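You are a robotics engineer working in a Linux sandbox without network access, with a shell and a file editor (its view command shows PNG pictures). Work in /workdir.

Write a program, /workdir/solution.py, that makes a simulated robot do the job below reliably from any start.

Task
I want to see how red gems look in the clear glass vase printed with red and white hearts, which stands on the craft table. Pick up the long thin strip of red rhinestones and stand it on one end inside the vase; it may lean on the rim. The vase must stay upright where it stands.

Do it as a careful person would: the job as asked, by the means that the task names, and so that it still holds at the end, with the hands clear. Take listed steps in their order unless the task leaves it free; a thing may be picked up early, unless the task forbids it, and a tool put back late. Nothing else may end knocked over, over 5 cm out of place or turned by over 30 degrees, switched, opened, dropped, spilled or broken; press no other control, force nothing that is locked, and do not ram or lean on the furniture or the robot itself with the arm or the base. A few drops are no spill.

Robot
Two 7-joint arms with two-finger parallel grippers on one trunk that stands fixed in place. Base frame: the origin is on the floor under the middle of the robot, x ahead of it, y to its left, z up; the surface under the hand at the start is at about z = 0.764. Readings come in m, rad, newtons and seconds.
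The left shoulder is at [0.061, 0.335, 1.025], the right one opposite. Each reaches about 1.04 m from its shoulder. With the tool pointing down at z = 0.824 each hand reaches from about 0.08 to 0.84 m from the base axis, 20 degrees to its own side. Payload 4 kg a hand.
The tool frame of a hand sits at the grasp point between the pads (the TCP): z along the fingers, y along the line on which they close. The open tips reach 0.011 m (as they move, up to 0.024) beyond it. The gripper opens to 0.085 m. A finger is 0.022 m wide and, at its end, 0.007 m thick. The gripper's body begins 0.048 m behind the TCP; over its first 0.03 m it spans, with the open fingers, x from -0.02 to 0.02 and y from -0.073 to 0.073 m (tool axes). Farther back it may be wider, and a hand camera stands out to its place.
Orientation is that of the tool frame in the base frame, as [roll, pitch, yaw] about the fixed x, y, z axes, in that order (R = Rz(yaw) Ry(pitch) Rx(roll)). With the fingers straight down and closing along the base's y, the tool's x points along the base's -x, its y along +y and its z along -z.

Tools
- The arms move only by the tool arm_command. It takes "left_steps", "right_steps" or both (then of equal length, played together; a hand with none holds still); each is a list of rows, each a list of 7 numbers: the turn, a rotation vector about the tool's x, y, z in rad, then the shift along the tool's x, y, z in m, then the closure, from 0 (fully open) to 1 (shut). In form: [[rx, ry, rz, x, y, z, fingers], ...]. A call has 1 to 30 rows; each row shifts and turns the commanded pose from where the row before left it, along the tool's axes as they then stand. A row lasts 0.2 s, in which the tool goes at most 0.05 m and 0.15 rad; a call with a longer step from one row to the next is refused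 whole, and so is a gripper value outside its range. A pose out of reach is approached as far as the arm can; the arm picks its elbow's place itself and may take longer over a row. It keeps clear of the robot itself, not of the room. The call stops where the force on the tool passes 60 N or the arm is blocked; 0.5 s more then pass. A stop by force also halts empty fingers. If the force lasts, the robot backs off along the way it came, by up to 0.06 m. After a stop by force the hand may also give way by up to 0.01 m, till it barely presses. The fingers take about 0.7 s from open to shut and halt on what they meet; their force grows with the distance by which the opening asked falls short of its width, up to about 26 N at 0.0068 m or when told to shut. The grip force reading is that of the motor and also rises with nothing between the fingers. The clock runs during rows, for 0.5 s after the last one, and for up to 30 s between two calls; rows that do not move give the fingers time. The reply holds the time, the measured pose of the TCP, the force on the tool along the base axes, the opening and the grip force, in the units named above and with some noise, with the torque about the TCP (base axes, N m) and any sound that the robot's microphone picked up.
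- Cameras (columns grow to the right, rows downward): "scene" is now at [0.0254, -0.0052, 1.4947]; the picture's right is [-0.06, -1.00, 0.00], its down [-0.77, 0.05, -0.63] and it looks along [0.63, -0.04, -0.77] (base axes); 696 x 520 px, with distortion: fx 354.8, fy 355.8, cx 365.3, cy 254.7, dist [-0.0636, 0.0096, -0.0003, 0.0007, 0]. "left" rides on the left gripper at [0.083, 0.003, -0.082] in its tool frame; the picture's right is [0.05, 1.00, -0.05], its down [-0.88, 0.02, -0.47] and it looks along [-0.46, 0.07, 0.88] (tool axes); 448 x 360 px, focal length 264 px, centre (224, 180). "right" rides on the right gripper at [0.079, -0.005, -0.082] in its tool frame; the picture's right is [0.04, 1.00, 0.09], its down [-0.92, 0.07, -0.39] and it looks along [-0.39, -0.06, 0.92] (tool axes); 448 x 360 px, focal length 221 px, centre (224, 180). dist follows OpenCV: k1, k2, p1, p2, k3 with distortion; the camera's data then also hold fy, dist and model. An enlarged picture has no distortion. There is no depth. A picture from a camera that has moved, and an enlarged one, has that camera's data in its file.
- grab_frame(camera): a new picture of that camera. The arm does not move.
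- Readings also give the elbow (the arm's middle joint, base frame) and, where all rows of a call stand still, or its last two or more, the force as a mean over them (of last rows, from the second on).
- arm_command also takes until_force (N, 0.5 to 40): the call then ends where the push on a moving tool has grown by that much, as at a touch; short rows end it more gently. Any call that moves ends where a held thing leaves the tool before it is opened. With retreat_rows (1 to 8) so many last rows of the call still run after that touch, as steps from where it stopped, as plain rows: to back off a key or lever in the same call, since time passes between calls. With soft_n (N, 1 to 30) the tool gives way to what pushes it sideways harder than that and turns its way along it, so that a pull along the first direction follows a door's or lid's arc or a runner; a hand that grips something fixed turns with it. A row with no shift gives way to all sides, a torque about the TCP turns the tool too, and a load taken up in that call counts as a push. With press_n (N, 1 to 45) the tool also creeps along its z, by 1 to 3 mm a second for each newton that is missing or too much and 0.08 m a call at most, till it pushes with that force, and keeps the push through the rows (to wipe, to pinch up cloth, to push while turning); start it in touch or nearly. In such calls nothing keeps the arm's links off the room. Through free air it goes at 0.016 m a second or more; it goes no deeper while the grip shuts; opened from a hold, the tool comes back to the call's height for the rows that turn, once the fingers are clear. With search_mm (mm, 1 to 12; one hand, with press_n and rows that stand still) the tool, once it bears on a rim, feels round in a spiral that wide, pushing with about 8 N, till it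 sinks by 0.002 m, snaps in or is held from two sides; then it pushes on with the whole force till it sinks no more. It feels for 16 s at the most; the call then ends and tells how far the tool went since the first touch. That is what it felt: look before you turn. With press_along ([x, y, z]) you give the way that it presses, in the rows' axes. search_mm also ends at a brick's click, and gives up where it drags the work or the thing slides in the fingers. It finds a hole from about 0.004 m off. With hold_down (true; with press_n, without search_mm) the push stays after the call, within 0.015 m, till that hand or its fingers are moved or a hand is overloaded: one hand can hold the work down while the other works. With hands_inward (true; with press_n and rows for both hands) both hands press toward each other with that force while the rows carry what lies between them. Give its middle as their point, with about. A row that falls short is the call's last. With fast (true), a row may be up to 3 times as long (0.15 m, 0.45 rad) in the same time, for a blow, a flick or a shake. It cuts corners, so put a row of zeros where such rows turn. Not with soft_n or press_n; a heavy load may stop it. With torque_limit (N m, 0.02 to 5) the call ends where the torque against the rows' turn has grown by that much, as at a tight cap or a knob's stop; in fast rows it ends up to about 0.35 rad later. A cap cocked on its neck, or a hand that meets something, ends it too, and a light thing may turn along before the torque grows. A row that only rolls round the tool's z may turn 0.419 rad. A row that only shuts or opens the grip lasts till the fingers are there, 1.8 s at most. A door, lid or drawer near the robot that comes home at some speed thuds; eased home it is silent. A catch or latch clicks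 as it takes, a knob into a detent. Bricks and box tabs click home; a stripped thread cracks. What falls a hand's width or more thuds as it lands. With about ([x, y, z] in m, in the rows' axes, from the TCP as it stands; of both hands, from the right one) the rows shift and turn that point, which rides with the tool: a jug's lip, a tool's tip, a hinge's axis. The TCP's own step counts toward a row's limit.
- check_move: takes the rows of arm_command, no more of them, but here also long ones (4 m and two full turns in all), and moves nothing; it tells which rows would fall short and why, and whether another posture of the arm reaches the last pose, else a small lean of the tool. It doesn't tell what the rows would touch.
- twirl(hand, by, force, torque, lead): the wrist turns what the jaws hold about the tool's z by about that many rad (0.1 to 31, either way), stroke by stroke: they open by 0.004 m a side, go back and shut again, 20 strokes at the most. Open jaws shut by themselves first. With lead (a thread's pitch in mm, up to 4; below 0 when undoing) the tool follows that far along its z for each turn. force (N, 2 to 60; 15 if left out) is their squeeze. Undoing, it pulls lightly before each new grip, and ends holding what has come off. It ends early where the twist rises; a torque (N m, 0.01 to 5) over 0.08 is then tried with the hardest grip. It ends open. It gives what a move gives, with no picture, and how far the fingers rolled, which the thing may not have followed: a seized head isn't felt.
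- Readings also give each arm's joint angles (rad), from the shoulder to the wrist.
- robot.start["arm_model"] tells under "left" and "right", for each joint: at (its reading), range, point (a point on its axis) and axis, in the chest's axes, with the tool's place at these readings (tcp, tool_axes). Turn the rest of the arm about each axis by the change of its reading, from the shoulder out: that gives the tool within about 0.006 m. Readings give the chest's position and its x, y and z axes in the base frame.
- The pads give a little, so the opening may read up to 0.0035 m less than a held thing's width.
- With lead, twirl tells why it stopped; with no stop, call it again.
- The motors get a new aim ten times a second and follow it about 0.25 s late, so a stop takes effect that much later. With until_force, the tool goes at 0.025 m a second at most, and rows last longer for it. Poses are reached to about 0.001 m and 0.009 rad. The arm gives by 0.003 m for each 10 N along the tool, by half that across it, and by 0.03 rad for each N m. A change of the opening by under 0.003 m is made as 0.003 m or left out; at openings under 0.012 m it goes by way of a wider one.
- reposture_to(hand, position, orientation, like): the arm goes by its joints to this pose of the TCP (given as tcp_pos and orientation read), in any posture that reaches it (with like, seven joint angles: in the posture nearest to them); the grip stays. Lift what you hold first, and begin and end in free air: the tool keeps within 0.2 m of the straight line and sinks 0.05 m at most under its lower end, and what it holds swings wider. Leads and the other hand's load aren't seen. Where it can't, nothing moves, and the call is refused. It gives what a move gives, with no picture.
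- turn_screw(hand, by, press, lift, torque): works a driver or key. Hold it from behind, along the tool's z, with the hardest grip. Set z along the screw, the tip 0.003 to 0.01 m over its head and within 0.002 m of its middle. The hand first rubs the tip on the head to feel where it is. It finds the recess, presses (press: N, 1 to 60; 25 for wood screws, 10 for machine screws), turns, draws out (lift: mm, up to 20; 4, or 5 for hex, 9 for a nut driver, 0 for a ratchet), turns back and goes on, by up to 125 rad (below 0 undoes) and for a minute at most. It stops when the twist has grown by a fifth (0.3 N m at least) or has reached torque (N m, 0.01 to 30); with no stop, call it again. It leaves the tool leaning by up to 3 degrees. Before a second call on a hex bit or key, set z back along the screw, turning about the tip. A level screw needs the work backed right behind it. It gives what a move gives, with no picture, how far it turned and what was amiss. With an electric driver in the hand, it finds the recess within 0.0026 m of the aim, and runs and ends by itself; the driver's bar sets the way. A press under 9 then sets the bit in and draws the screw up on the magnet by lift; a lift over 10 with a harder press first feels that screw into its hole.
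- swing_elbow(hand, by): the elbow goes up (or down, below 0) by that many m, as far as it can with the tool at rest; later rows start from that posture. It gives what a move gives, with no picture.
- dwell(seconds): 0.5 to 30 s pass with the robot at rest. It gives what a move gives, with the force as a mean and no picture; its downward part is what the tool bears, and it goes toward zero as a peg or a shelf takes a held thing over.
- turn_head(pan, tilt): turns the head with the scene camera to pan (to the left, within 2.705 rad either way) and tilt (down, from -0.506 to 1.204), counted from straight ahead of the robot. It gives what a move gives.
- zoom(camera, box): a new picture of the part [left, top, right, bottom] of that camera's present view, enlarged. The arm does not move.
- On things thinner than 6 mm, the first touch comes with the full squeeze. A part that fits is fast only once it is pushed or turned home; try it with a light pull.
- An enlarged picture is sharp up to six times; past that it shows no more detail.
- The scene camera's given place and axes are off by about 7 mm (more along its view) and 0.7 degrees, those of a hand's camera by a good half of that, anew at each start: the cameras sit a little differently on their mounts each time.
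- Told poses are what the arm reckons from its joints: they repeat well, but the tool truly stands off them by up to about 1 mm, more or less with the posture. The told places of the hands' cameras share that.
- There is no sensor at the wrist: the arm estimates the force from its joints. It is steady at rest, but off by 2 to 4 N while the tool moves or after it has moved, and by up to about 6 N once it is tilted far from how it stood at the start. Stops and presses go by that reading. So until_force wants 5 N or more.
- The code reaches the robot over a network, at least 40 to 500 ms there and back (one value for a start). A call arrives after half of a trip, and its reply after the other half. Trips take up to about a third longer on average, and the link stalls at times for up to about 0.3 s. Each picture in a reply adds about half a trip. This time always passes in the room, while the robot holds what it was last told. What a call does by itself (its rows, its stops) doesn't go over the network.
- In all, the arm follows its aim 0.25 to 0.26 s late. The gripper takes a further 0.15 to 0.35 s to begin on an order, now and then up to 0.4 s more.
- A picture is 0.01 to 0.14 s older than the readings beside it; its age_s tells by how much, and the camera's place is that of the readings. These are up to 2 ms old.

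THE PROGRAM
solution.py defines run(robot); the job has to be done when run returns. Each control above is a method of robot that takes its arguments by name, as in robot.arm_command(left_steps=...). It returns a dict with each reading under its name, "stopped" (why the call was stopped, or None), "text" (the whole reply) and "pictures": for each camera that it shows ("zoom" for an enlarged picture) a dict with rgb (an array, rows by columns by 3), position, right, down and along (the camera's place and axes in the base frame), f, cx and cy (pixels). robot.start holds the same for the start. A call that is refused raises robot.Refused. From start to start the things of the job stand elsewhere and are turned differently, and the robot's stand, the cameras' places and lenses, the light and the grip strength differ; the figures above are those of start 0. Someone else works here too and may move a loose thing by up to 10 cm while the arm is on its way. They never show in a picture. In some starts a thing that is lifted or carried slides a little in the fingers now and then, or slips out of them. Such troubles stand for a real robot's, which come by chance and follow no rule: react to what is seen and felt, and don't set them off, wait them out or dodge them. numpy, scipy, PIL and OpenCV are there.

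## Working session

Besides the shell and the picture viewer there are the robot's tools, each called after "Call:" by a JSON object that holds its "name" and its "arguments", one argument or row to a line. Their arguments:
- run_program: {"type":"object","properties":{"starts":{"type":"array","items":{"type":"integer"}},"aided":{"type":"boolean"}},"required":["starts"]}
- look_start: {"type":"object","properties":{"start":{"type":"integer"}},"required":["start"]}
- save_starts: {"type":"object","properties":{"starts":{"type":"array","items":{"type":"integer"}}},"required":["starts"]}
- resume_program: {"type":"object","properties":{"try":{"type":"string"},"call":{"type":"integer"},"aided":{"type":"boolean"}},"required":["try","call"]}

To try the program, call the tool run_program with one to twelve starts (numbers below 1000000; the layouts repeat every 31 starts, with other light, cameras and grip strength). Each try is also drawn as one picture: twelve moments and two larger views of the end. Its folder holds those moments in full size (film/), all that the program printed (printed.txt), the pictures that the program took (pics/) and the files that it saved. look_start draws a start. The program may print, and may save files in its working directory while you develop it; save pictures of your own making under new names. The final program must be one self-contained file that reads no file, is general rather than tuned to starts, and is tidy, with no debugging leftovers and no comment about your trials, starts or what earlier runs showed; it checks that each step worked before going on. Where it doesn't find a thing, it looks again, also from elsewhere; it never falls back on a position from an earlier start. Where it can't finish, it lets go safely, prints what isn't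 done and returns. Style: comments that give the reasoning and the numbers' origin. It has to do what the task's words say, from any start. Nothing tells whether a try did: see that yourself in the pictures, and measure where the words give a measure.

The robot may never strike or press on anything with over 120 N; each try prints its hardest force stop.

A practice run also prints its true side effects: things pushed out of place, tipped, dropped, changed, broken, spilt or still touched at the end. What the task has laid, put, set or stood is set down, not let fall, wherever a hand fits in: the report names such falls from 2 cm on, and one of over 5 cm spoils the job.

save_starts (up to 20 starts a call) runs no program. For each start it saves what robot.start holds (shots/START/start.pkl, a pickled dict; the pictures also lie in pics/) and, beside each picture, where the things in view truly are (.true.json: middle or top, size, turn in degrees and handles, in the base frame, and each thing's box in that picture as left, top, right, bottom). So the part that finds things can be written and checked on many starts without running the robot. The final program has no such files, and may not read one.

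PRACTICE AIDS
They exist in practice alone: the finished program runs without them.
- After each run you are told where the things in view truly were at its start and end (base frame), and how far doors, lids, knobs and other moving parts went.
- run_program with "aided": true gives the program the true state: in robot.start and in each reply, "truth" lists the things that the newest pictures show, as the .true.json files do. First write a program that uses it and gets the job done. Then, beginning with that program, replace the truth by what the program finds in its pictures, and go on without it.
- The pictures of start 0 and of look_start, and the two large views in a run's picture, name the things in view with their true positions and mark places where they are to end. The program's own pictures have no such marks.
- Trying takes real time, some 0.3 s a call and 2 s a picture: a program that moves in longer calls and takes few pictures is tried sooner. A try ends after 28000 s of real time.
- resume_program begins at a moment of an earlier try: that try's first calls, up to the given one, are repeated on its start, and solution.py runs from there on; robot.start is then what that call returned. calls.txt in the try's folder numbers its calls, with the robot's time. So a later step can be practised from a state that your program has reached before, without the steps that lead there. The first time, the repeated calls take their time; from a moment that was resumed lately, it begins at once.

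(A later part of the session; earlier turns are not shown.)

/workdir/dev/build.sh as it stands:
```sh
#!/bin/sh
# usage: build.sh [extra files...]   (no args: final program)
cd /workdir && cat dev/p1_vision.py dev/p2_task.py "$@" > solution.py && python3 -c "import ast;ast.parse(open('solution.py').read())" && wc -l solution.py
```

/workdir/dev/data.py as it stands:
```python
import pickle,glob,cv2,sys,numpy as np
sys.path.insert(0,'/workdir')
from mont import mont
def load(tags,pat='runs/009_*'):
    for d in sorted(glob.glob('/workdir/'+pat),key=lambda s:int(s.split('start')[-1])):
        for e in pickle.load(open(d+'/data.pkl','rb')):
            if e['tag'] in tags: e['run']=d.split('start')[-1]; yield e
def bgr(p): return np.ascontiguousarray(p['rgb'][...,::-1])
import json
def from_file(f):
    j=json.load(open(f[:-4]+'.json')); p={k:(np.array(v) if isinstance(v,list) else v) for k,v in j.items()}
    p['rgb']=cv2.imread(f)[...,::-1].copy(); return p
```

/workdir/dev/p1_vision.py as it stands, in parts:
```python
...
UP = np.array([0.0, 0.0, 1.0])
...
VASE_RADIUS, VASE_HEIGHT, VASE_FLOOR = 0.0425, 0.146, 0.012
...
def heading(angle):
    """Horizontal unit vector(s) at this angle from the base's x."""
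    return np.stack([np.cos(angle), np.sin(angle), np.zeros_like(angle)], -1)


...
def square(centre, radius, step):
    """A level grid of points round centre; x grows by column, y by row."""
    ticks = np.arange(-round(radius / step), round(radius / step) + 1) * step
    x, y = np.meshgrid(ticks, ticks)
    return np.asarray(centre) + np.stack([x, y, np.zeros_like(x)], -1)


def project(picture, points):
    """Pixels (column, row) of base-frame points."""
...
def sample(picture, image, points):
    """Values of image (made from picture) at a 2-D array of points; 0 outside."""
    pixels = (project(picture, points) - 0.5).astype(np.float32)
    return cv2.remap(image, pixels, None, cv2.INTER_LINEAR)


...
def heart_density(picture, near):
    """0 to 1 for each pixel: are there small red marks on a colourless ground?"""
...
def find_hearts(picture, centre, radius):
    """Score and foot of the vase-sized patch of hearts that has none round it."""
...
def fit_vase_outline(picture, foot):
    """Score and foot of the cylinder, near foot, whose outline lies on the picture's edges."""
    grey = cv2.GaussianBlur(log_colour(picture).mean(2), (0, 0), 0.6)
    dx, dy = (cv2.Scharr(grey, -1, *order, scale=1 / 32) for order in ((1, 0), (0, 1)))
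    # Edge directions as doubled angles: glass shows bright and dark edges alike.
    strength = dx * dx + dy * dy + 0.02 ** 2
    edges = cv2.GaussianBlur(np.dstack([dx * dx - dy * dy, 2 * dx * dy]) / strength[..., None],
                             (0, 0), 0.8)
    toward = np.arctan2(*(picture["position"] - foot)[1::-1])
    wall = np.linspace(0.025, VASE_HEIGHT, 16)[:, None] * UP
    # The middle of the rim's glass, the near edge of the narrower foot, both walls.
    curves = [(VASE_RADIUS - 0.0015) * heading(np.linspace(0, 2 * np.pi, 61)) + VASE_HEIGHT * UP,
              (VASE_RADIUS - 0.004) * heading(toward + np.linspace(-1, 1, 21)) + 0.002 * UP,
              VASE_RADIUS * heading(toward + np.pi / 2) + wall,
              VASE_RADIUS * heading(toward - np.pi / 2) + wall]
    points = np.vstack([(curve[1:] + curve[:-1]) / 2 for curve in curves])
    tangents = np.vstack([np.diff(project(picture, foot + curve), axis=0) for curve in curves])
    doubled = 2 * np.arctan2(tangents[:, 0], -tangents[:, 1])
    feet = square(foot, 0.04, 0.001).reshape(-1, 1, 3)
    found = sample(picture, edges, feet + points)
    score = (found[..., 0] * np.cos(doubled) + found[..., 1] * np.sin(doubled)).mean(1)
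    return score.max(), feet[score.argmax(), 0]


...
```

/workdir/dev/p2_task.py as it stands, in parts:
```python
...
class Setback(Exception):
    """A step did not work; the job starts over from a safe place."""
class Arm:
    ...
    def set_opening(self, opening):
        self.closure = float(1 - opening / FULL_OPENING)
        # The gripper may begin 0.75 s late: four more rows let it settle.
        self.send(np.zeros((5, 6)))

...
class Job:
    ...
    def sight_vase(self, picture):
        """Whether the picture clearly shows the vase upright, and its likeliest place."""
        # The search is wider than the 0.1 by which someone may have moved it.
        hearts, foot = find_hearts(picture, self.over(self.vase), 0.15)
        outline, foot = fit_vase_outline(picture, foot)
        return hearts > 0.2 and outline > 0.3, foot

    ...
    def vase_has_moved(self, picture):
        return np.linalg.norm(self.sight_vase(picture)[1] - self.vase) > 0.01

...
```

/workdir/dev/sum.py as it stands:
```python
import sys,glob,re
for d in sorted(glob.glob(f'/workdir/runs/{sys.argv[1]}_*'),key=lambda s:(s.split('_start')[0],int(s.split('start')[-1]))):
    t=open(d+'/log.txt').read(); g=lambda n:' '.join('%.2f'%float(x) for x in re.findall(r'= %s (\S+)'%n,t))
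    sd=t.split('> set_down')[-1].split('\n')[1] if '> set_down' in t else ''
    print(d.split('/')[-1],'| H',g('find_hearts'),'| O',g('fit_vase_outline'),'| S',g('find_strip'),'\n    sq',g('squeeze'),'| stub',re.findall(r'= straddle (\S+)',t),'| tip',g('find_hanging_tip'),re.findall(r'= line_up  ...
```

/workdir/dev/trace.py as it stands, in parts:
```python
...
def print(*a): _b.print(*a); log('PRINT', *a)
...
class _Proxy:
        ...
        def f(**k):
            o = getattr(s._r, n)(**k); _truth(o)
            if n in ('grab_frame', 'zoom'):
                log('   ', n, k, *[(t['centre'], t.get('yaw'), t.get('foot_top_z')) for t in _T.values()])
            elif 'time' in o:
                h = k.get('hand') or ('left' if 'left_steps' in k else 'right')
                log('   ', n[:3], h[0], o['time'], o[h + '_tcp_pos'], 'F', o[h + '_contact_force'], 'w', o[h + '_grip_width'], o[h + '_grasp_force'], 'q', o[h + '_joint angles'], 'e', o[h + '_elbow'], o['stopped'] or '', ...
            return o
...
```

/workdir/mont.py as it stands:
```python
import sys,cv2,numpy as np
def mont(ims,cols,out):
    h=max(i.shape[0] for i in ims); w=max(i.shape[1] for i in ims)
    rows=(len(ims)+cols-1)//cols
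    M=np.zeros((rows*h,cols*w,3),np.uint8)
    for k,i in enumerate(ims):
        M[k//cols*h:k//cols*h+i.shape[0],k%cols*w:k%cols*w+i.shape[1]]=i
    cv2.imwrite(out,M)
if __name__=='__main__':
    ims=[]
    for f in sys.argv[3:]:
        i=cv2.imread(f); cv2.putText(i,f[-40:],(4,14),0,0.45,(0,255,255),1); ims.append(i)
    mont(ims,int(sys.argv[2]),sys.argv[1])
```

View /tmp/a.png

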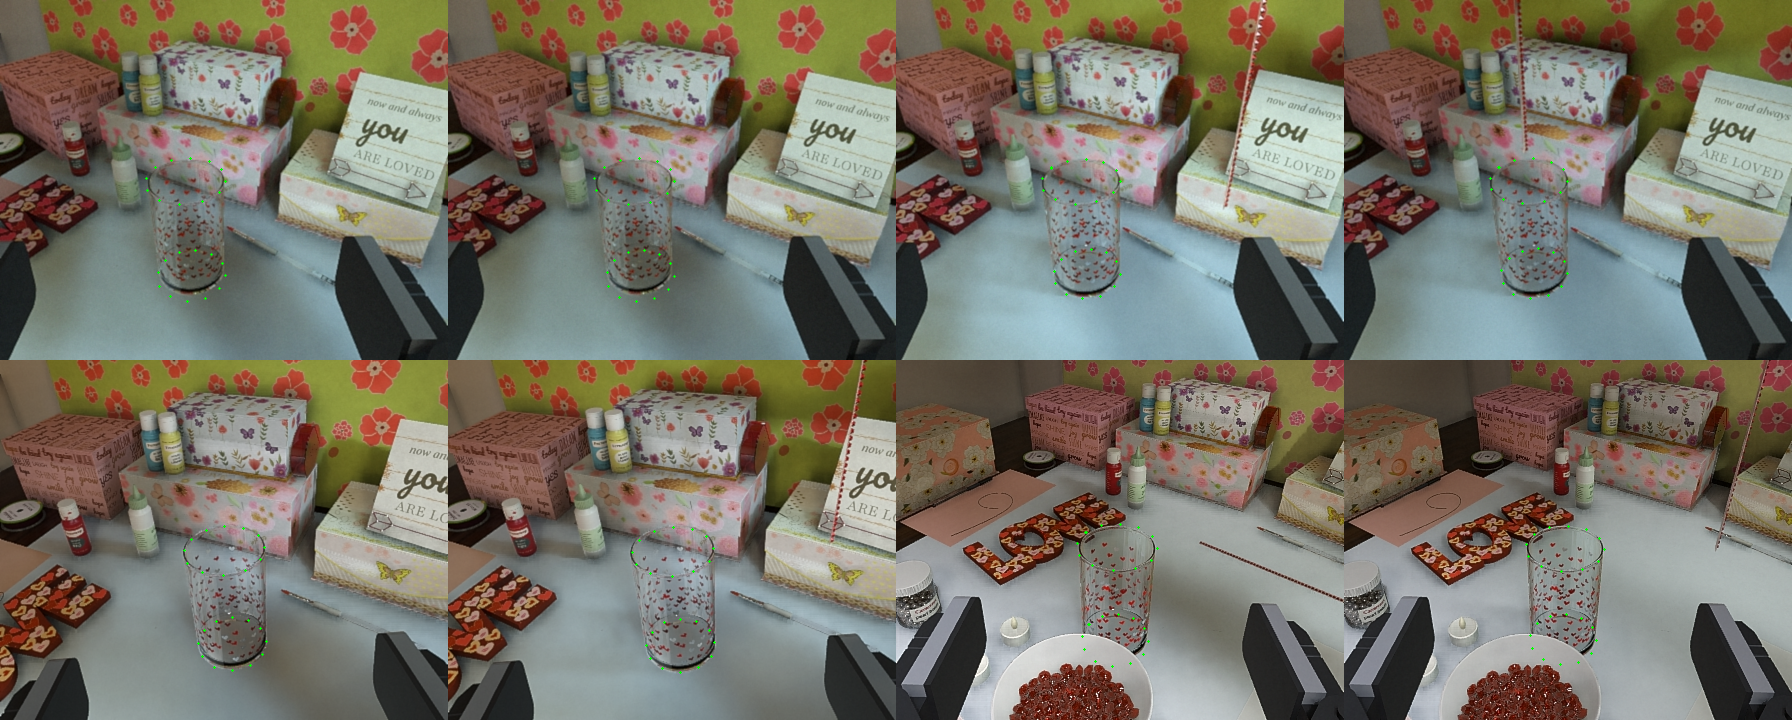

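```bash
cd /workdir && python3 - <<'E'
s=open('dev/p1_vision.py').read()
def rep(a,b):
    global s
    assert s.count(a)==1,(a,s.count(a)); s=s.replace(a,b)
rep('''    feet = square(foot, 0.04, 0.001).reshape(-1, 1, 3)
    found = sample(picture, edges, feet + points)
    score = (found[..., 0] * np.cos(doubled) + found[..., 1] * np.sin(doubled)).mean(1)
    return''','''    wanted = np.column_stack([np.cos(doubled), np.sin(doubled)]) / len(points)
    feet = square(foot, 0.04, 0.0015).reshape(-1, 1, 3)
    # Its size may be some percent off, or seem so while the table's height is in doubt.
    score = np.max([np.tensordot(sample(picture, edges, feet + size * points), wanted)
                    for size in np.linspace(0.94, 1.06, 7)], axis=0)
    return''')
open('dev/p1_vision.py','w').write(s)
E
cat > dev/test_v.py <<'E'
import sys,time; sys.path.insert(0,'/workdir/dev')
from data import *; from p1_vision import *
np.set_printoptions(precision=0,suppress=True)
last=None
for e in load(['fit_vase_outline'],sys.argv[1]):
    first=e['run']!=last
    if first: print('\n'+e['run'],end=': '); last=e['run']
    v=np.array(e['T']['h']['centre']); p,f=e['args']; v[2]=f[2]
    s,f2=fit_vase_outline(p,f); print('%.2f'%s,1000*(f2-v)[:2],end=' ')
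    if first:
        m=np.zeros(p['rgb'].shape[:2],np.uint8)
        pts=np.vstack([project(p,f2+z*UP+.052*heading(np.linspace(0,6.28,23))) for z in(-.005,.15)])
        cv2.fillConvexPoly(m,cv2.convexHull(pts.astype(np.int32)),1); q=dict(p,rgb=cv2.inpaint(p['rgb'],m,3,cv2.INPAINT_TELEA))
        for off in([0,0,0],[.1,-.2,0],[.2,0,0]):
            h,f3=find_hearts(q,v+off,.15); print('N(%.2f %.2f)'%(h,fit_vase_outline(q,f3)[0]),end=' ')
E
time python3 dev/test_v.py 'runs/011_*'
```

```text
31: 0.68 [-1.  4.] N(0.08 0.14) N(0.16 0.22) N(0.04 0.21) 0.69 [-1.  2.] 0.69 [0. 2.] 0.70 [-1.  4.] 0.68 [-1.  4.] 
32: 0.56 [-4. -6.] N(0.20 0.12) N(0.00 0.25) N(0.05 0.16) 0.64 [-6. -1.] 0.62 [-6. -2.] 0.59 [-6. -3.] 0.58 [-6. -1.] 
33: 0.49 [-1.  1.] N(0.12 0.10) N(0.16 0.19) N(0.02 0.24) 0.53 [ 3. -4.] 0.51 [0. 0.] 0.51 [ 3. -5.] 0.49 [ 3. -3.] 
34: 0.51 [-9.  1.] N(0.17 0.21) N(0.01 0.23) N(0.03 0.19) 0.58 [-4. -7.] 0.57 [-5. -4.] 0.59 [-3. -9.] 0.54 [-3. -9.] 0.54 [ -2. -10.] 
35: 0.62 [-4.  3.] N(0.17 0.11) N(0.04 0.15) N(0.09 0.16) 0.61 [-3.  0.] 0.61 [-2. -1.] 0.62 [-3.  0.] 0.61 [-2. -0.] 
36: 0.61 [-11.   9.] N(0.04 0.15) N(0.14 0.20) N(0.15 0.25) 0.64 [-3. -1.] 0.64 [-2. -0.] 0.61 [-4. -0.] 0.61 [-2. -0.] 
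38: 0.62 [-1.  4.] N(0.06 0.13) N(0.11 0.21) N(0.11 0.19) 0.59 [1. 3.] 0.58 [1. 3.] 0.55 [0. 4.] 0.55 [1. 3.] 
41: 0.63 [-3.  6.] N(0.23 0.10) N(0.06 0.30) N(0.06 0.30) 0.65 [2. 0.] 0.66 [2. 0.] 0.63 [ 2. -0.] 0.61 [ 3. -4.] 
42: 0.50 [-7.  9.] N(0.01 0.21) N(0.04 0.39) N(0.05 0.18) 0.48 [-7. 11.] 0.55 [ 2. -1.] 0.54 [1. 1.] 0.50 [0. 0.] 0.52 [ 1. -1.] 
43: 0.62 [-4.  6.] N(0.01 0.13) N(0.05 0.20) N(0.05 0.18) 0.61 [ 3. -4.] 0.62 [ 3. -4.] 0.62 [ 2. -3.] 0.63 [ 3. -4.] 0.61 [ 3. -4.] 
45: 0.55 [ 0. -8.] N(0.07 0.22) N(0.06 0.22) N(0.03 0.26) 0.54 [  4. -12.] 0.54 [  4. -13.] 0.50 [  4. -12.] 0.52 [  4. -11.] 
46: 0.54 [-4.  1.] N(0.08 0.22) N(0.10 0.22) N(0.05 0.22) 0.60 [ 2. -8.] 0.60 [ 2. -7.] 0.58 [ 2. -7.] 0.58 [ 2. -7.] 
real	0m13.284s
user	0m22.669s
sys	0m3.547s
```

```bash
cd /workdir && sed -i 's/hearts > 0.2 and outline > 0.3, foot/hearts > 0.15 and outline > 0.33, foot/; s/\[1\] - self.vase) > 0.01$/[1] - self.vase) > 0.012/' dev/p2_task.py && cat > dev/sab.py <<'E'

_V = [(0.938,0.012),(0.844,-0.055),(0.911,0.073),(0.86,-0.096),(0.894,0.127),(0.96,-0.072),(0.978,-0.098),(0.956,-0.093),(0.903,-0.24),(0.913,0.035),(0.819,-0.117),(0.86,-0.109),(0.95,0.11),(0.897,-0.015),(0.901,-0.084),(0.976,-0.071)]
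_C = {'n': 0, 'mode': None}
def _mode():
    if _C['mode'] is None:
        _C['mode'] = _PLAN.get(int(np.linalg.norm(np.array(_V) - _T['h']['centre'][:2], axis=1).argmin()), ('none',)); print('TEST', _C['mode'])
    return _C['mode']
_carry = Job.carry
def _c(self, *a, **k):
    _C['n'] += 1; m = _mode()
    if m[0] == 'swing' and _C['n'] == 5: self.swing = m[1]
    if m[0] == 'dropmove' and _C['n'] == m[1]: self.hand.closure = 1 - .0125 / .085
    _carry(self, *a, **k)
    if m[0] == 'drop' and _C['n'] == m[1]:
        self.hand.set_opening(.0125); self.hand.set_opening(.0075); _carry(self, *a, **k)
    if m[0] == 'setback' and _C['n'] == m[1]: raise Setback('test')
Job.carry = _c
_plan = Job.plan_grip
def _p(self, ends):
    e, t = _plan(self, ends)
    if _mode()[0] == 'tilt' and not _C['n']: t = 0.4
    if _mode()[0] == 'far' and not _C['n']: e = e[::-1]
    return e, t
Job.plan_grip = _p
E
echo "_PLAN={0:('drop',1),4:('dropmove',4),5:('drop',5),6:('drop',6),7:('setback',7),9:('tilt',),13:('swing',.2),10:('far',)}" > dev/plan.py; dev/build.sh dev/trace.py dev/sab.py dev/plan.py
```

```text
911 solution.py
```

Call:
{"name": "run_program", "arguments": {
  "starts": [62,66,67,68,69,71,72,75],
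  "aided": true
}}

```text
start 62: the program ran to its end; ended at 252 s after 139 calls; force stops 0; side effects: none; picture: runs/012_start62/film.png
truly, at the start (base frame, m): rhinestone strip middle [0.625, -0.15, 0.765], turned 174.0 degrees; heart print vase middle [0.938, 0.011, 0.837], turned -169.0 degrees
truly, at the end (base frame, m): rhinestone strip middle [0.928, 0.035, 0.893], turned 103.0 degrees; heart print vase middle [0.938, 0.011, 0.837], turned -169.0 degrees; gem bowl middle [0.88, 0.198, 0.803], turned -65.0 degrees; teaspoon middle [0.712, 0.234, 0.771], turned 16.0 degrees; white paper sheet middle [0.782, 0.4, 0.764], its own corners [[0.638, 0.502, 0.764], [0.647, 0.286, 0.764], [0.926, 0.298, 0.764], [0.917, 0.514, 0.764]], 100% lying open; paint dish middle [0.982, 0.345, 0.777], turned -138.0 degrees; white paper strip middle [0.698, 0.056, 0.764], its own corners [[0.647, 0.198, 0.764], [0.625, -0.076, 0.764], [0.75, -0.086, 0.764], [0.772, 0.188, 0.764]], 100% lying open; LED tea light middle [1.074, 0.264, 0.781], turned -47.0 degrees; LED tea light middle [1.06, 0.129, 0.781], turned -138.0 degrees; sponge middle [0.718, 0.576, 0.78]; jar lid middle [1.13, 0.16, 0.83], turned -106.0 degrees; large wooden heart middle [1.033, 0.434, 0.767], turned -82.0 degrees; flat back gem middle [0.921, 0.548, 0.77], turned -48.0 degrees; flat back gem middle [0.902, 0.566, 0.77], turned 137.0 degrees
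truly, parts that move: butterfly box flap turns from 0 (shut) to 95 (open) degrees: -0 at the start, -0 to -0 on the way, -0 at the end; butterfly box lid turns from 0 (shut) to 115 (open) degrees: -0 at the start, -0 to -0 on the way, -0 at the end
TEST ('drop', 1)
Setback: the strip slipped out of the fingers.
Setback: the strip is not seen to stand in the vase.
Setback: the strip was not found.
Setback: the strip was not found.
Setback: the strip was not found.
Setback: the strip was not found.
Setback: the strip was not found.
Setback: the strip was not found.
Not done: the strip has not been stood in the vase.

start 66: the program ran to its end; ended at 119 s after 63 calls; force stops 0; side effects: none; picture: runs/012_start66/film.png
truly, at the start (base frame, m): rhinestone strip middle [0.651, -0.095, 0.762], turned 29.0 degrees; heart print vase middle [0.894, 0.126, 0.833], turned 174.0 degrees
truly, at the end (base frame, m): rhinestone strip middle [0.884, 0.15, 0.889], turned 107.0 degrees; heart print vase middle [0.894, 0.126, 0.833], turned 174.0 degrees; gem bowl middle [0.844, 0.31, 0.8], turned -34.0 degrees; teaspoon middle [0.693, 0.333, 0.768], turned 13.0 degrees; white paper sheet middle [0.721, 0.511, 0.761], its own corners [[0.565, 0.593, 0.761], [0.601, 0.38, 0.761], [0.876, 0.428, 0.761], [0.84, 0.641, 0.761]], 100% lying open; white paper strip middle [0.682, 0.158, 0.761], its own corners [[0.613, 0.293, 0.761], [0.626, 0.018, 0.761], [0.751, 0.024, 0.761], [0.738, 0.299, 0.761]], 100% lying open; paint dish middle [0.921, 0.465, 0.774], turned -102.0 degrees; LED tea light middle [0.975, 0.282, 0.778], turned -64.0 degrees; rinse cup middle [1.049, 0.438, 0.803], turned -46.0 degrees; LED tea light middle [1.033, 0.333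, 0.778], turned -126.0 degrees; paint brush middle [0.8, -0.144, 0.765], turned -20.0 degrees; large wooden heart middle [0.971, 0.567, 0.764], turned -25.0 degrees; string art plaque middle [0.779, -0.279, 0.918], turned 180.0 degrees; flat back gem middle [0.84, 0.676, 0.768], turned -40.0 degrees; sponge middle [0.635, 0.677, 0.777]; jar lid middle [1.1, 0.297, 0.827], turned -100.0 degrees
truly, parts that move: easel strut turns from 0 (shut) to 45 (open) degrees: 45.2 at the start, 45.2 to 45.2 on the way, 45.2 at the end; butterfly box flap turns from 0 (shut) to 95 (open) degrees: -0 at the start, -0 to -0 on the way, -0 at the end; butterfly box lid turns from 0 (shut) to 115 (open) degrees: -0 at the start, -0 to -0 on the way, -0 at the end
TEST ('dropmove', 4)
Setback: the strip slipped out of the fingers.
Done: the strip stands in the vase.

start 67: the program ran to its end; ended at 164 s after 92 calls; force stops 0; side effects: none; picture: runs/012_start67/film.png
truly, at the start (base frame, m): rhinestone strip middle [0.619, -0.143, 0.754], turned 12.0 degrees; heart print vase middle [0.96, -0.072, 0.826], turned -37.0 degrees; string art plaque middle [0.663, -0.403, 0.907], turned 172.0 degrees; easel strut middle [0.658, -0.439, 0.884], turned to 45.2 degrees (shut 0.0, open 45.0)
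truly, at the end (base frame, m): rhinestone strip middle [0.952, -0.047, 0.882], turned -83.0 degrees; heart print vase middle [0.96, -0.072, 0.826], turned -37.0 degrees; gem bowl middle [0.859, 0.168, 0.792], turned -144.0 degrees; teaspoon middle [0.721, 0.239, 0.76], turned -4.0 degrees; jar lid middle [1.043, 0.13, 0.82], turned -85.0 degrees; white paper strip middle [0.668, 0.04, 0.753], its own corners [[0.616, 0.182, 0.753], [0.595, -0.092, 0.753], [0.72, -0.102, 0.753], [0.741, 0.172, 0.753]], 100% lying open; LED tea light middle [0.973, 0.096, 0.771], turned -64.0 degrees; paint dish middle [0.941, 0.282, 0.767], turned -122.0 degrees; pearl bead jar middle [1.043, 0.13, 0.788], turned -85.0 degrees; white paper sheet middle [0.751, 0.384, 0.753], its own corners [[0.606, 0.486, 0.753], [0.616, 0.27, 0.753], [0.895, 0.283, 0.753], [0.885, 0.498, 0.753]], 100% lying open; LED tea light middle [1.031, 0.205, 0.771], turned -49.0 degrees; nozzle cap middle [1.047, -0.302, 0.863], turned -98.0 degrees; paint brush middle [0.731, -0.287, 0.757], turned -33.0 degrees; string art plaque middle [0.663, -0.403, 0.907], turned 172.0 degrees; butterfly box flap middle [0.689, -0.359, 0.809], turned to -0.0 degrees (shut 0.0, open 95.0); rinse cup middle [1.122, 0.251, 0.796], turned -78.0 degrees
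truly, parts that move: easel strut turns from 0 (shut) to 45 (open) degrees: 45.2 at the start, 45.2 to 45.2 on the way, 45.2 at the end; butterfly box flap turns from 0 (shut) to 95 (open) degrees: -0 at the start, -0 to -0 on the way, -0 at the end; butterfly box lid turns from 0 (shut) to 115 (open) degrees: -0 at the start, -0 to -0 on the way, -0 at the end; rose print box flap turns from 0 (shut) to 95 (open) degrees: 0 at the start, 0 to 0 on the way, 0 at the end
TEST ('drop', 5)
Setback: the strip slipped out of the fingers.
Done: the strip stands in the vase.

start 68: the program ran to its end; ended at 68 s after 37 calls; force stops 0; side effects: none; picture: runs/012_start68/film.png
truly, at the start (base frame, m): rhinestone strip middle [0.637, -0.165, 0.759], turned -2.0 degrees; heart print vase middle [0.978, -0.098, 0.831], turned -158.0 degrees
truly, at the end (base frame, m): rhinestone strip middle [1.004, -0.101, 0.884], turned -179.0 degrees; heart print vase middle [0.978, -0.098, 0.831], turned -158.0 degrees; gem bowl middle [0.877, 0.183, 0.797], turned -142.0 degrees; teaspoon middle [0.766, 0.261, 0.765], turned 2.0 degrees; LED tea light middle [0.96, 0.098, 0.775], turned -44.0 degrees; white paper strip middle [0.702, 0.056, 0.758], its own corners [[0.649, 0.197, 0.758], [0.63, -0.077, 0.758], [0.755, -0.086, 0.758], [0.773, 0.189, 0.758]], 100% lying open; nozzle cap middle [1.08, -0.299, 0.867], turned -91.0 degrees; paint dish middle [0.991, 0.334, 0.771], turned -144.0 degrees; LED tea light middle [1.069, 0.199, 0.775], turned -64.0 degrees; white paper sheet middle [0.781, 0.401, 0.758], its own corners [[0.635, 0.501, 0.758], [0.647, 0.285, 0.758], [0.926, 0.301, 0.758], [0.914, 0.516, 0.758]], 100% lying open; bottle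 cap middle [1.125, -0.391, 0.944], turned -126.0 degrees; jar lid middle [1.15, 0.196, 0.824], turned -37.0 degrees; rinse cup middle [1.102, 0.274, 0.801], turned -64.0 degrees; bottle cap middle [1.16, -0.391, 0.944], turned -124.0 degrees; wild flower box lid middle [1.037, -0.454, 0.937], turned -180.0 degrees; glue bottle middle [1.08, -0.299, 0.809], turned -91.0 degrees
truly, parts that move: easel strut turns from 0 (shut) to 45 (open) degrees: 45.2 at the start, 45.2 to 45.2 on the way, 45.2 at the end; butterfly box flap turns from 0 (shut) to 95 (open) degrees: -0 at the start, -0 to -0 on the way, -0 at the end; butterfly box lid turns from 0 (shut) to 115 (open) degrees: -0 at the start, -0 to -0 on the way, -0 at the end
TEST ('drop', 6)
Setback: the strip slipped out of the fingers.
Done: the strip stands in the vase.

start 69: the program ran to its end; ended at 947 s after 440 calls; force stops 0; side effects: none; picture: runs/012_start69/film.png
truly, at the start (base frame, m): rhinestone strip middle [0.639, -0.202, 0.765], turned -13.0 degrees; heart print vase middle [0.956, -0.093, 0.837], turned 89.0 degrees; string art plaque middle [0.705, -0.419, 0.925], turned 167.0 degrees; easel strut middle [0.696, -0.459, 0.9], turned to 45.2 degrees (shut 0.0, open 45.0); butterfly box lid middle [0.727, -0.452, 0.85], turned to -0.0 degrees (shut 0.0, open 115.0); butterfly box flap middle [0.734, -0.379, 0.82], turned to -0.0 degrees (shut 0.0, open 95.0); paint brush middle [0.727, -0.345, 0.768], turned -2.0 degrees; butterfly box middle [0.727, -0.451, 0.806], turned 174.0 degrees
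truly, at the end (base frame, m): rhinestone strip middle [0.521, -0.077, 0.765], turned 6.0 degrees; heart print vase middle [0.956, -0.093, 0.837], turned 89.0 degrees; gem bowl middle [0.911, 0.152, 0.803], turned -89.0 degrees; teaspoon middle [0.79, 0.226, 0.771], turned -4.0 degrees; white paper strip middle [0.702, 0.025, 0.764], its own corners [[0.659, 0.17, 0.764], [0.621, -0.102, 0.764], [0.744, -0.119, 0.764], [0.783, 0.153, 0.764]], 100% lying open; white paper sheet middle [0.819, 0.364, 0.764], its own corners [[0.685, 0.478, 0.764], [0.675, 0.262, 0.764], [0.953, 0.249, 0.764], [0.964, 0.465, 0.764]], 100% lying open; LED tea light middle [1.008, 0.059, 0.781], turned -48.0 degrees; paint dish middle [1.054, 0.238, 0.777], turned -132.0 degrees; string art plaque middle [0.705, -0.419, 0.925], turned 167.0 degrees; LED tea light middle [1.084, 0.135, 0.781], turned -53.0 degrees; jar lid middle [1.15, 0.079, 0.83], turned -72.0 degrees; butterfly box flap middle [0.734, -0.379, 0.82], turned to -0.0 degrees (shut 0.0, open 95.0); paint brush middle [0.727, -0.345, 0.768], turned -2.0 degrees; pearl bead jar middle [1.15, 0.079, 0.799], turned -72.0 degrees
truly, parts that move: easel strut turns from 0 (shut) to 45 (open) degrees: 45.2 at the start, 45.2 to 45.2 on the way, 45.2 at the end; butterfly box lid turns from 0 (shut) to 115 (open) degrees: -0 at the start, -0 to -0 on the way, -0 at the end; butterfly box flap turns from 0 (shut) to 95 (open) degrees: -0 at the start, -0 to -0 on the way, -0 at the end; rose print box flap turns from 0 (shut) to 95 (open) degrees: 0 at the start, 0 to 0 on the way, 0 at the end
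TEST ('setback', 7)
Setback: test.
Setback: the vase is no longer where it was.
Setback: the vase is no longer where it was.
Setback: the vase is no longer where it was.
Setback: the vase is no longer where it was.
Setback: the vase is no longer where it was.
Setback: the vase is no longer where it was.
Setback: the vase is no longer where it was.
Not done: the strip has not been stood in the vase.

start 71: the program ran to its end; ended at 191 s after 90 calls; force stops 0; side effects: none; picture: runs/012_start71/film.png
truly, at the start (base frame, m): rhinestone strip middle [0.83, -0.114, 0.759], turned 174.0 degrees; heart print vase middle [0.913, 0.035, 0.831], turned -58.0 degrees; string art plaque middle [0.739, -0.365, 0.911], turned 173.0 degrees
truly, at the end (base frame, m): rhinestone strip middle [0.907, 0.06, 0.887], turned 111.0 degrees; heart print vase middle [0.913, 0.035, 0.831], turned -58.0 degrees; teaspoon middle [0.741, 0.278, 0.765], turned 10.0 degrees; gem bowl middle [0.876, 0.213, 0.797], turned -84.0 degrees; white paper sheet middle [0.778, 0.427, 0.758], its own corners [[0.633, 0.528, 0.758], [0.644, 0.312, 0.758], [0.922, 0.325, 0.758], [0.912, 0.541, 0.758]], 100% lying open; white paper strip middle [0.696, 0.082, 0.758], its own corners [[0.644, 0.224, 0.758], [0.624, -0.051, 0.758], [0.748, -0.06, 0.758], [0.769, 0.214, 0.758]], 100% lying open; paint dish middle [0.97, 0.325, 0.771], turned -117.0 degrees; LED tea light middle [1.007, 0.141, 0.776], turned -87.0 degrees; rinse cup middle [1.074, 0.342, 0.801], turned -54.0 degrees; sponge middle [0.714, 0.602, 0.774]; paint brush middle [0.827, -0.241, 0.762], turned -25.0 degrees; LED tea light middle [1.067, 0.233, 0.776], turned -99.0 degrees; string art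 plaque middle [0.739, -0.365, 0.911], turned 173.0 degrees
truly, parts that move: butterfly box flap turns from 0 (shut) to 95 (open) degrees: -0 at the start, -0 to -0 on the way, -0 at the end; butterfly box lid turns from 0 (shut) to 115 (open) degrees: -0 at the start, -0 to -0 on the way, -0 at the end; bead case lid turns from 0 (shut) to 130 (open) degrees: -0 at the start, -0 to -0 on the way, -0 at the end; rose print box flap turns from 0 (shut) to 95 (open) degrees: 0 at the start, 0 to 0 on the way, 0 at the end
TEST ('tilt',)
Setback: the strip does not lie between the fingers.
Setback: the strip lay too far away and has been drawn nearer.
Done: the strip stands in the vase.

start 72: the program ran to its end; ended at 82 s after 39 calls; force stops 0; side effects: none; picture: runs/012_start72/film.png
truly, at the start (base frame, m): rhinestone strip middle [0.606, -0.186, 0.758], turned 164.0 degrees; heart print vase middle [0.819, -0.117, 0.829], turned 96.0 degrees; string art plaque middle [0.657, -0.45, 0.917], turned 168.0 degrees; easel strut middle [0.649, -0.489, 0.892], turned to 45.2 degrees (shut 0.0, open 45.0)
truly, at the end (base frame, m): rhinestone strip middle [0.817, -0.091, 0.885], turned -83.0 degrees; heart print vase middle [0.819, -0.117, 0.829], turned 96.0 degrees; teaspoon middle [0.736, 0.196, 0.763], turned -3.0 degrees; gem bowl middle [0.841, 0.109, 0.796], turned -109.0 degrees; white paper strip middle [0.653, -0.002, 0.757], its own corners [[0.613, 0.144, 0.757], [0.57, -0.128, 0.757], [0.693, -0.148, 0.757], [0.737, 0.124, 0.757]], 100% lying open; white paper sheet middle [0.764, 0.334, 0.757], its own corners [[0.629, 0.448, 0.757], [0.62, 0.232, 0.757], [0.899, 0.221, 0.757], [0.907, 0.437, 0.757]],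 100% lying open; string art plaque middle [0.657, -0.45, 0.917], turned 168.0 degrees; LED tea light middle [0.963, 0.134, 0.774], turned -98.0 degrees; butterfly box flap middle [0.686, -0.409, 0.812], turned to -0.0 degrees (shut 0.0, open 95.0); LED tea light middle [0.954, 0.028, 0.774], turned -125.0 degrees; paint brush middle [0.735, -0.357, 0.76], turned 13.0 degrees; paint dish middle [0.962, 0.249, 0.77], turned -87.0 degrees
truly, parts that move: easel strut turns from 0 (shut) to 45 (open) degrees: 45.2 at the start, 45.2 to 45.2 on the way, 45.2 at the end; butterfly box flap turns from 0 (shut) to 95 (open) degrees: -0 at the start, -0 to -0 on the way, -0 at the end; butterfly box lid turns from 0 (shut) to 115 (open) degrees: -0 at the start, -0 to -0 on the way, -0 at the end; rose print box flap turns from 0 (shut) to 95 (open) degrees: 0 at the start, 0 to 0 on the way, 0 at the end; bead case lid turns from 0 (shut) to 130 (open) degrees: -0 at the start, -0 to -0 on the way, -0 at the end
TEST ('far',)
Done: the strip stands in the vase.

start 75: the program ran to its end; ended at 77 s after 46 calls; force stops 0; side effects: none; picture: runs/012_start75/film.png
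truly, at the start (base frame, m): rhinestone strip middle [0.637, -0.201, 0.77], turned 0.0 degrees; heart print vase middle [0.897, -0.015, 0.841], turned -144.0 degrees; white paper strip middle [0.683, 0.099, 0.769], its own corners [[0.621, 0.237, 0.769], [0.62, -0.038, 0.769], [0.745, -0.039, 0.769], [0.746, 0.236, 0.769]], 100% lying open
truly, at the end (base frame, m): rhinestone strip middle [0.889, 0.009, 0.897], turned -75.0 degrees; heart print vase middle [0.897, -0.015, 0.841], turned -144.0 degrees; gem bowl middle [0.872, 0.248, 0.808], turned -108.0 degrees; teaspoon middle [0.71, 0.3, 0.776], turned 6.0 degrees; white paper strip middle [0.683, 0.099, 0.769], its own corners [[0.621, 0.237, 0.769], [0.62, -0.038, 0.769], [0.745, -0.039, 0.769], [0.746, 0.236, 0.769]], 100% lying open; white paper sheet middle [0.741, 0.449, 0.769], its own corners [[0.589, 0.54, 0.769], [0.615, 0.325, 0.769], [0.892, 0.358, 0.769], [0.867, 0.572, 0.769]], 100% lying open; paint dish middle [0.934, 0.394, 0.782], turned -91.0 degrees; string art plaque middle [0.751, -0.346, 0.927], turned 168.0 degrees; LED tea light middle [1.015, 0.215, 0.786], turned -95.0 degrees; LED tea light middle [1.02, 0.297, 0.786], turned -65.0 degrees; paint brush middle [0.783, -0.243, 0.773], turned 12.0 degrees; butterfly box flap middle [0.78, -0.304, 0.824], turned to -0.0 degrees (shut 0.0, open 95.0); rinse cup middle [1.073, 0.372, 0.811], turned -115.0 degrees; jar lid middle [1.125, 0.266, 0.835], turned -88.0 degrees
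truly, parts that move: easel strut turns from 0 (shut) to 45 (open) degrees: 45.2 at the start, 45.2 to 45.2 on the way, 45.2 at the end; butterfly box lid turns from 0 (shut) to 115 (open) degrees: -0 at the start, -0 to -0 on the way, -0 at the end; butterfly box flap turns from 0 (shut) to 95 (open) degrees: -0 at the start, -0 to -0 on the way, -0 at the end; rose print box flap turns from 0 (shut) to 95 (open) degrees: 0 at the start, 0 to 0 on the way, 0 at the end
TEST ('swing', 0.2)
Done: the strip stands in the vase.
```

```bash
cd /workdir && python3 dev/sum.py 012
```

```text
012_start62 | H 0.94 0.54 0.55 0.51 0.53 0.46 0.53 0.53 0.56 0.56 0.57 0.57 0.57 | O 0.58 0.57 0.59 0.59 0.61 0.59 0.60 0.57 0.58 0.57 0.56 0.58 | S 0.24 0.25 0.14 0.09 0.23 0.22 0.07 0.04 0.08 0.03 0.10 0.07 0.05 0.06 0.05 0.06 0.10 0.07 0.05 0.06 0.05 0.06 0.10 0.07 0.05 0.06 0.05 0.06 0.09 0.07 0.05 0.06 0.05 0.06 0.09 0.07 0.05 0.06 0.05 0.06 0.10 0.07 0.05 0.06 
    sq 5.80 0.03 0.07 1.53 10.90 7.10 | stub ['0.0291', '0.0293'] | tip 0.08 ['0.2240'] | stand 0.30 0.25 0.35 0.31 0.30 0.26 0.30 | floorstop ["TEST ('drop', 1)", 'Setback: the strip slipped out of the fingers.', 'Setback: the strip is not seen to stand in the vase.', 'Setback: the strip was not found.', 'Setback: the strip was not found.', 'Setback: the strip was not found.', 'Setback: the strip was not found.', 'Setback: the strip was not found.', 'Setback: the strip was not found.', 'Not done: the strip has not been stood in the vase.']
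012_start66 | H 0.98 0.56 0.63 0.50 0.48 0.55 0.63 | O 0.66 0.65 0.67 0.63 0.65 0.61 | S 0.21 0.22 0.14 0.11 0.23 0.23 0.14 0.12 
    sq 5.93 0.03 0.07 3.17 | stub ['0.0283', '0.0304'] | tip 0.10 ['0.2300'] | stand 1.00 | floorstop ["TEST ('dropmove', 4)", 'Setback: the strip slipped out of the fingers.']
012_start67 | H 0.99 0.80 0.86 0.86 0.87 0.89 0.88 | O 0.57 0.61 0.64 0.62 0.59 0.59 | S 0.20 0.23 0.13 0.08 0.01 0.05 0.22 0.25 0.15 0.10 
    sq 2.60 0.10 0.10 0.30 1.13 0.90 1.50 0.93 0.83 7.67 | stub ['0.0256', '0.0272'] | tip 0.14 ['0.2320'] | stand 1.00 | floorstop ["TEST ('drop', 5)", 'Setback: the strip slipped out of the fingers.']
012_start68 | H 0.98 0.68 0.67 0.77 | O 0.66 0.68 0.67 | S 0.18 0.23 0.15 0.12 0.06 
    sq 3.20 0.07 0.07 | stub ['0.0318'] | tip  [] | stand 0.97  ["TEST ('drop', 6)", 'Setback: the strip slipped out of the fingers.']
012_start69 | H 0.95 0.20 0.16 0.21 0.17 0.18 0.22 0.31 0.17 0.22 0.28 0.19 0.21 0.31 0.19 0.20 0.31 0.17 0.17 0.21 0.29 0.17 0.21 0.31 0.17 0.19 0.28 0.19 0.22 0.29 0.16 0.17 0.22 0.28 0.19 0.21 0.29 0.19 0.21 0.29 0.17 0.20 0.29 0.16 0.18 0.21 0.31 0.17 0.21 0.27 0.17 0.22 0.27 0.17 0.23 0.29 0.17 0.17 0.21 0.27 0.17 0.22 0.28 0.17 0.22 0.29 0.17 0.22 0.28 0.17 0.18 0.22 0.27 0.18 0.22 0.29 0.19 0.21 0.28 0.17 0.21 0.32 0.17 0.17 0.22 0.30 0.18 0.22 0.29 0.18 0.21 0.29 0.17 0.23 0.31 | O 0.52 0.60 0.59 0.61 0.63 0.60 0.17 0.62 0.60 0.15 0.61 0.63 0.17 0.63 0.60 0.13 0.61 0.60 0.61 0.16 0.61 0.60 0.16 0.60 0.59 0.18 0.61 0.61 0.17 0.60 0.60 0.61 0.18 0.59 0.62 0.14 0.60 0.60 0.18 0.60 0.59 0.19 0.60 0.60 0.60 0.17 0.60 0.61 0.17 0.61 0.61 0.16 0.62 0.60 0.17 0.60 0.60 0.61 0.14 0.60 0.60 0.15 0.62 0.61 0.15 0.59 0.61 0.16 0.60 0.60 0.61 0.15 0.61 0.62 0.17 0.61 0.62 0.18 0.60 0.60 0.16 0.59 0.61 0.61 0.16 0.60 0.61 0.16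 0.60 0.60 0.15 0.63 0.60 0.14 | S 0.23 0.24 0.10 0.06 0.22 0.24 0.12 0.09 0.22 0.23 0.12 0.09 0.22 0.24 0.12 0.09 0.23 0.24 0.12 0.09 0.22 0.24 0.12 0.09 0.22 0.24 0.12 0.09 0.22 0.23 0.12 0.09 
    sq 0.03 3.13 2.50 7.00 4.20 3.10 0.07 10.17 5.30 3.00 5.80 | stub ['0.0284', '0.0299', '0.0291', '0.0296', '0.0289', '0.0288', '0.0299', '0.0295'] | tip 0.11 0.11 0.12 0.11 0.11 0.13 0.13 0.13 0.12 0.10 0.11 0.11 0.11 0.11 0.12 0.11 0.12 0.11 0.11 0.11 0.12 0.12 0.12 0.11 0.11 0.11 0.11 0.11 0.12 ['0.2361', '0.2341', '0.2340', '0.2341', '0.2321', '0.2341', '0.2341', '0.2361', '0.2341', '0.2341', '0.2341', '0.2320', '0.2341', '0.2320', '0.2341', '0.2321', '0.2320', '0.2341', '0.2341', '0.2341', '0.2341', '0.2340', '0.2340', '0.2321', '0.2320', '0.2341', '0.2321', '0.2320', '0.2341'] | stand 0.23 0.24 0.23 0.23 0.23 0.23 0.23  ["TEST ('setback', 7)", 'Setback: test.', 'Setback: the vase is no longer where it was.', 'Setback: the vase is no longer where it was.', 'Setback: the vase is no longer where it was.', 'Setback: the vase is no longer where it was.', 'Setback: the vase is no longer where it was.', 'Setback: the vase is no longer where it was.', 'Setback: the vase is no longer where it was.', 'Not done: the strip has not been stood in the vase.']
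012_start71 | H 0.99 0.61 0.55 0.53 0.48 0.48 0.49 0.56 | O 0.62 0.62 0.62 0.68 0.66 0.66 0.65 | S 0.26 0.24 0.17 0.04 0.26 0.24 0.17 0.16 0.26 0.25 0.15 0.11 
    sq 3.13 1.17 30.03 0.67 19.00 3.73 | stub ['0.0274', '0.0283'] | tip 0.12 ['0.2300'] | stand 0.83 | floorstop ["TEST ('tilt',)", 'Setback: the strip does not lie between the fingers.', 'Setback: the strip lay too far away and has been drawn nearer.']
012_start72 | H 0.97 0.70 0.64 0.71 0.75 0.73 0.78 | O 0.55 0.60 0.62 0.61 0.59 0.58 | S 0.24 0.24 0.16 0.08 
    sq 4.00 | stub ['0.0272'] | tip 0.12 ['0.2320'] | stand 0.98  ["TEST ('far',)"]
012_start75 | H 0.99 0.91 0.89 0.91 0.91 0.89 0.91 | O 0.65 0.62 0.64 0.63 0.61 0.59 | S 0.19 0.24 0.09 0.06 
    sq 0.37 1.30 3.20 | stub ['0.0298'] | tip 0.13 0.13 ['0.2360'] | stand 1.00 | floorstop ["TEST ('swing', 0.2)"]
```

```bash
cd /workdir && python3 - <<'E'
import sys; sys.path.insert(0,'/workdir/dev')
from data import *; from p1_vision import *
ims=[]
E=[e for e in pickle.load(open('runs/012_start69/data.pkl','rb')) if e['tag']=='find_hearts']
for e in (E[1],E[6]):
    p=e['args'][0]; im=bgr(p); f=e['result'][1]
    for z in (0,VASE_HEIGHT):
        for q in project(p,f+z*UP+VASE_RADIUS*heading(np.linspace(0,6.28,13))): cv2.circle(im,tuple(int(v) for v in q),1,(0,255,0),-1)
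    ims+= [im,np.dstack([(heart_density(p,e['args'][1])*255).astype(np.uint8)]*3)]
e=[e for e in pickle.load(open('runs/012_start62/data.pkl','rb')) if e['tag']=='standing_score'][0]
ims.append(bgr(e['args'][0]))
e=[e for e in pickle.load(open('runs/012_start71/data.pkl','rb')) if e['tag']=='find_strip'][3]
im=bgr(e['args'][0])
for q in project(e['args'][0],e['result'][1]): cv2.circle(im,tuple(int(v) for v in q),5,(0,255,0),1)
ims.append(im)
ims=[cv2.resize(i,None,fx=1.3,fy=1.3) for i in ims]
cv2.imwrite('/tmp/a.png',np.vstack([np.hstack(ims[i::2]) for i in (0,1)]))
E
dev/lg 012_start71 | sed -n '/> straddle/,/PRINT Setback/p' | head -32 | cut -c1-130 | tail -14
```

```text
    arm r 28.3 [0.7134, -0.0986, 0.8152] F [-3.8, -1.8, 0.1] w 0.032 0.0 
> touch_table
    arm r 33.1 [0.7127, -0.0984, 0.7837] F [-2.9, -3.1, 1.6] w 0.032 0.3 stopped in row 19 (right hand): the force on the tool cha
> look_closely
    grab_frame right ([0.904, -0.137, 0.759], 174.0, [0.758, 0.761]) ([0.913, 0.035, 0.831], -58.0, [0.758, 0.904])
  = find_strip 0.0379 [[ 0.771  -0.1207  0.7612] [ 0.8598 -0.1269  0.7612]]
  = look_closely [[ 0.771  -0.1207  0.7612] [ 0.8598 -0.1269  0.7612]]
> offset_from_pinch
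  = offset_from_pinch 0.0810 -0.0179
PRINT Setback: the strip does not lie between the fingers.
> straddle
    rep r 48.6 [0.4926, -0.2094, 1.0995] F [-0.1, 0.0, 1.8] w 0.0852 0.0 
    arm r 51.7 [0.7914, -0.123, 0.9002] F [-4.2, -2.2, -0.2] w 0.0852 0.1 
    arm r 52.8 [0.7912, -0.1232, 0.9005] F [-0.9, -1.4, -0.6] w 0.0852 0.0 
```

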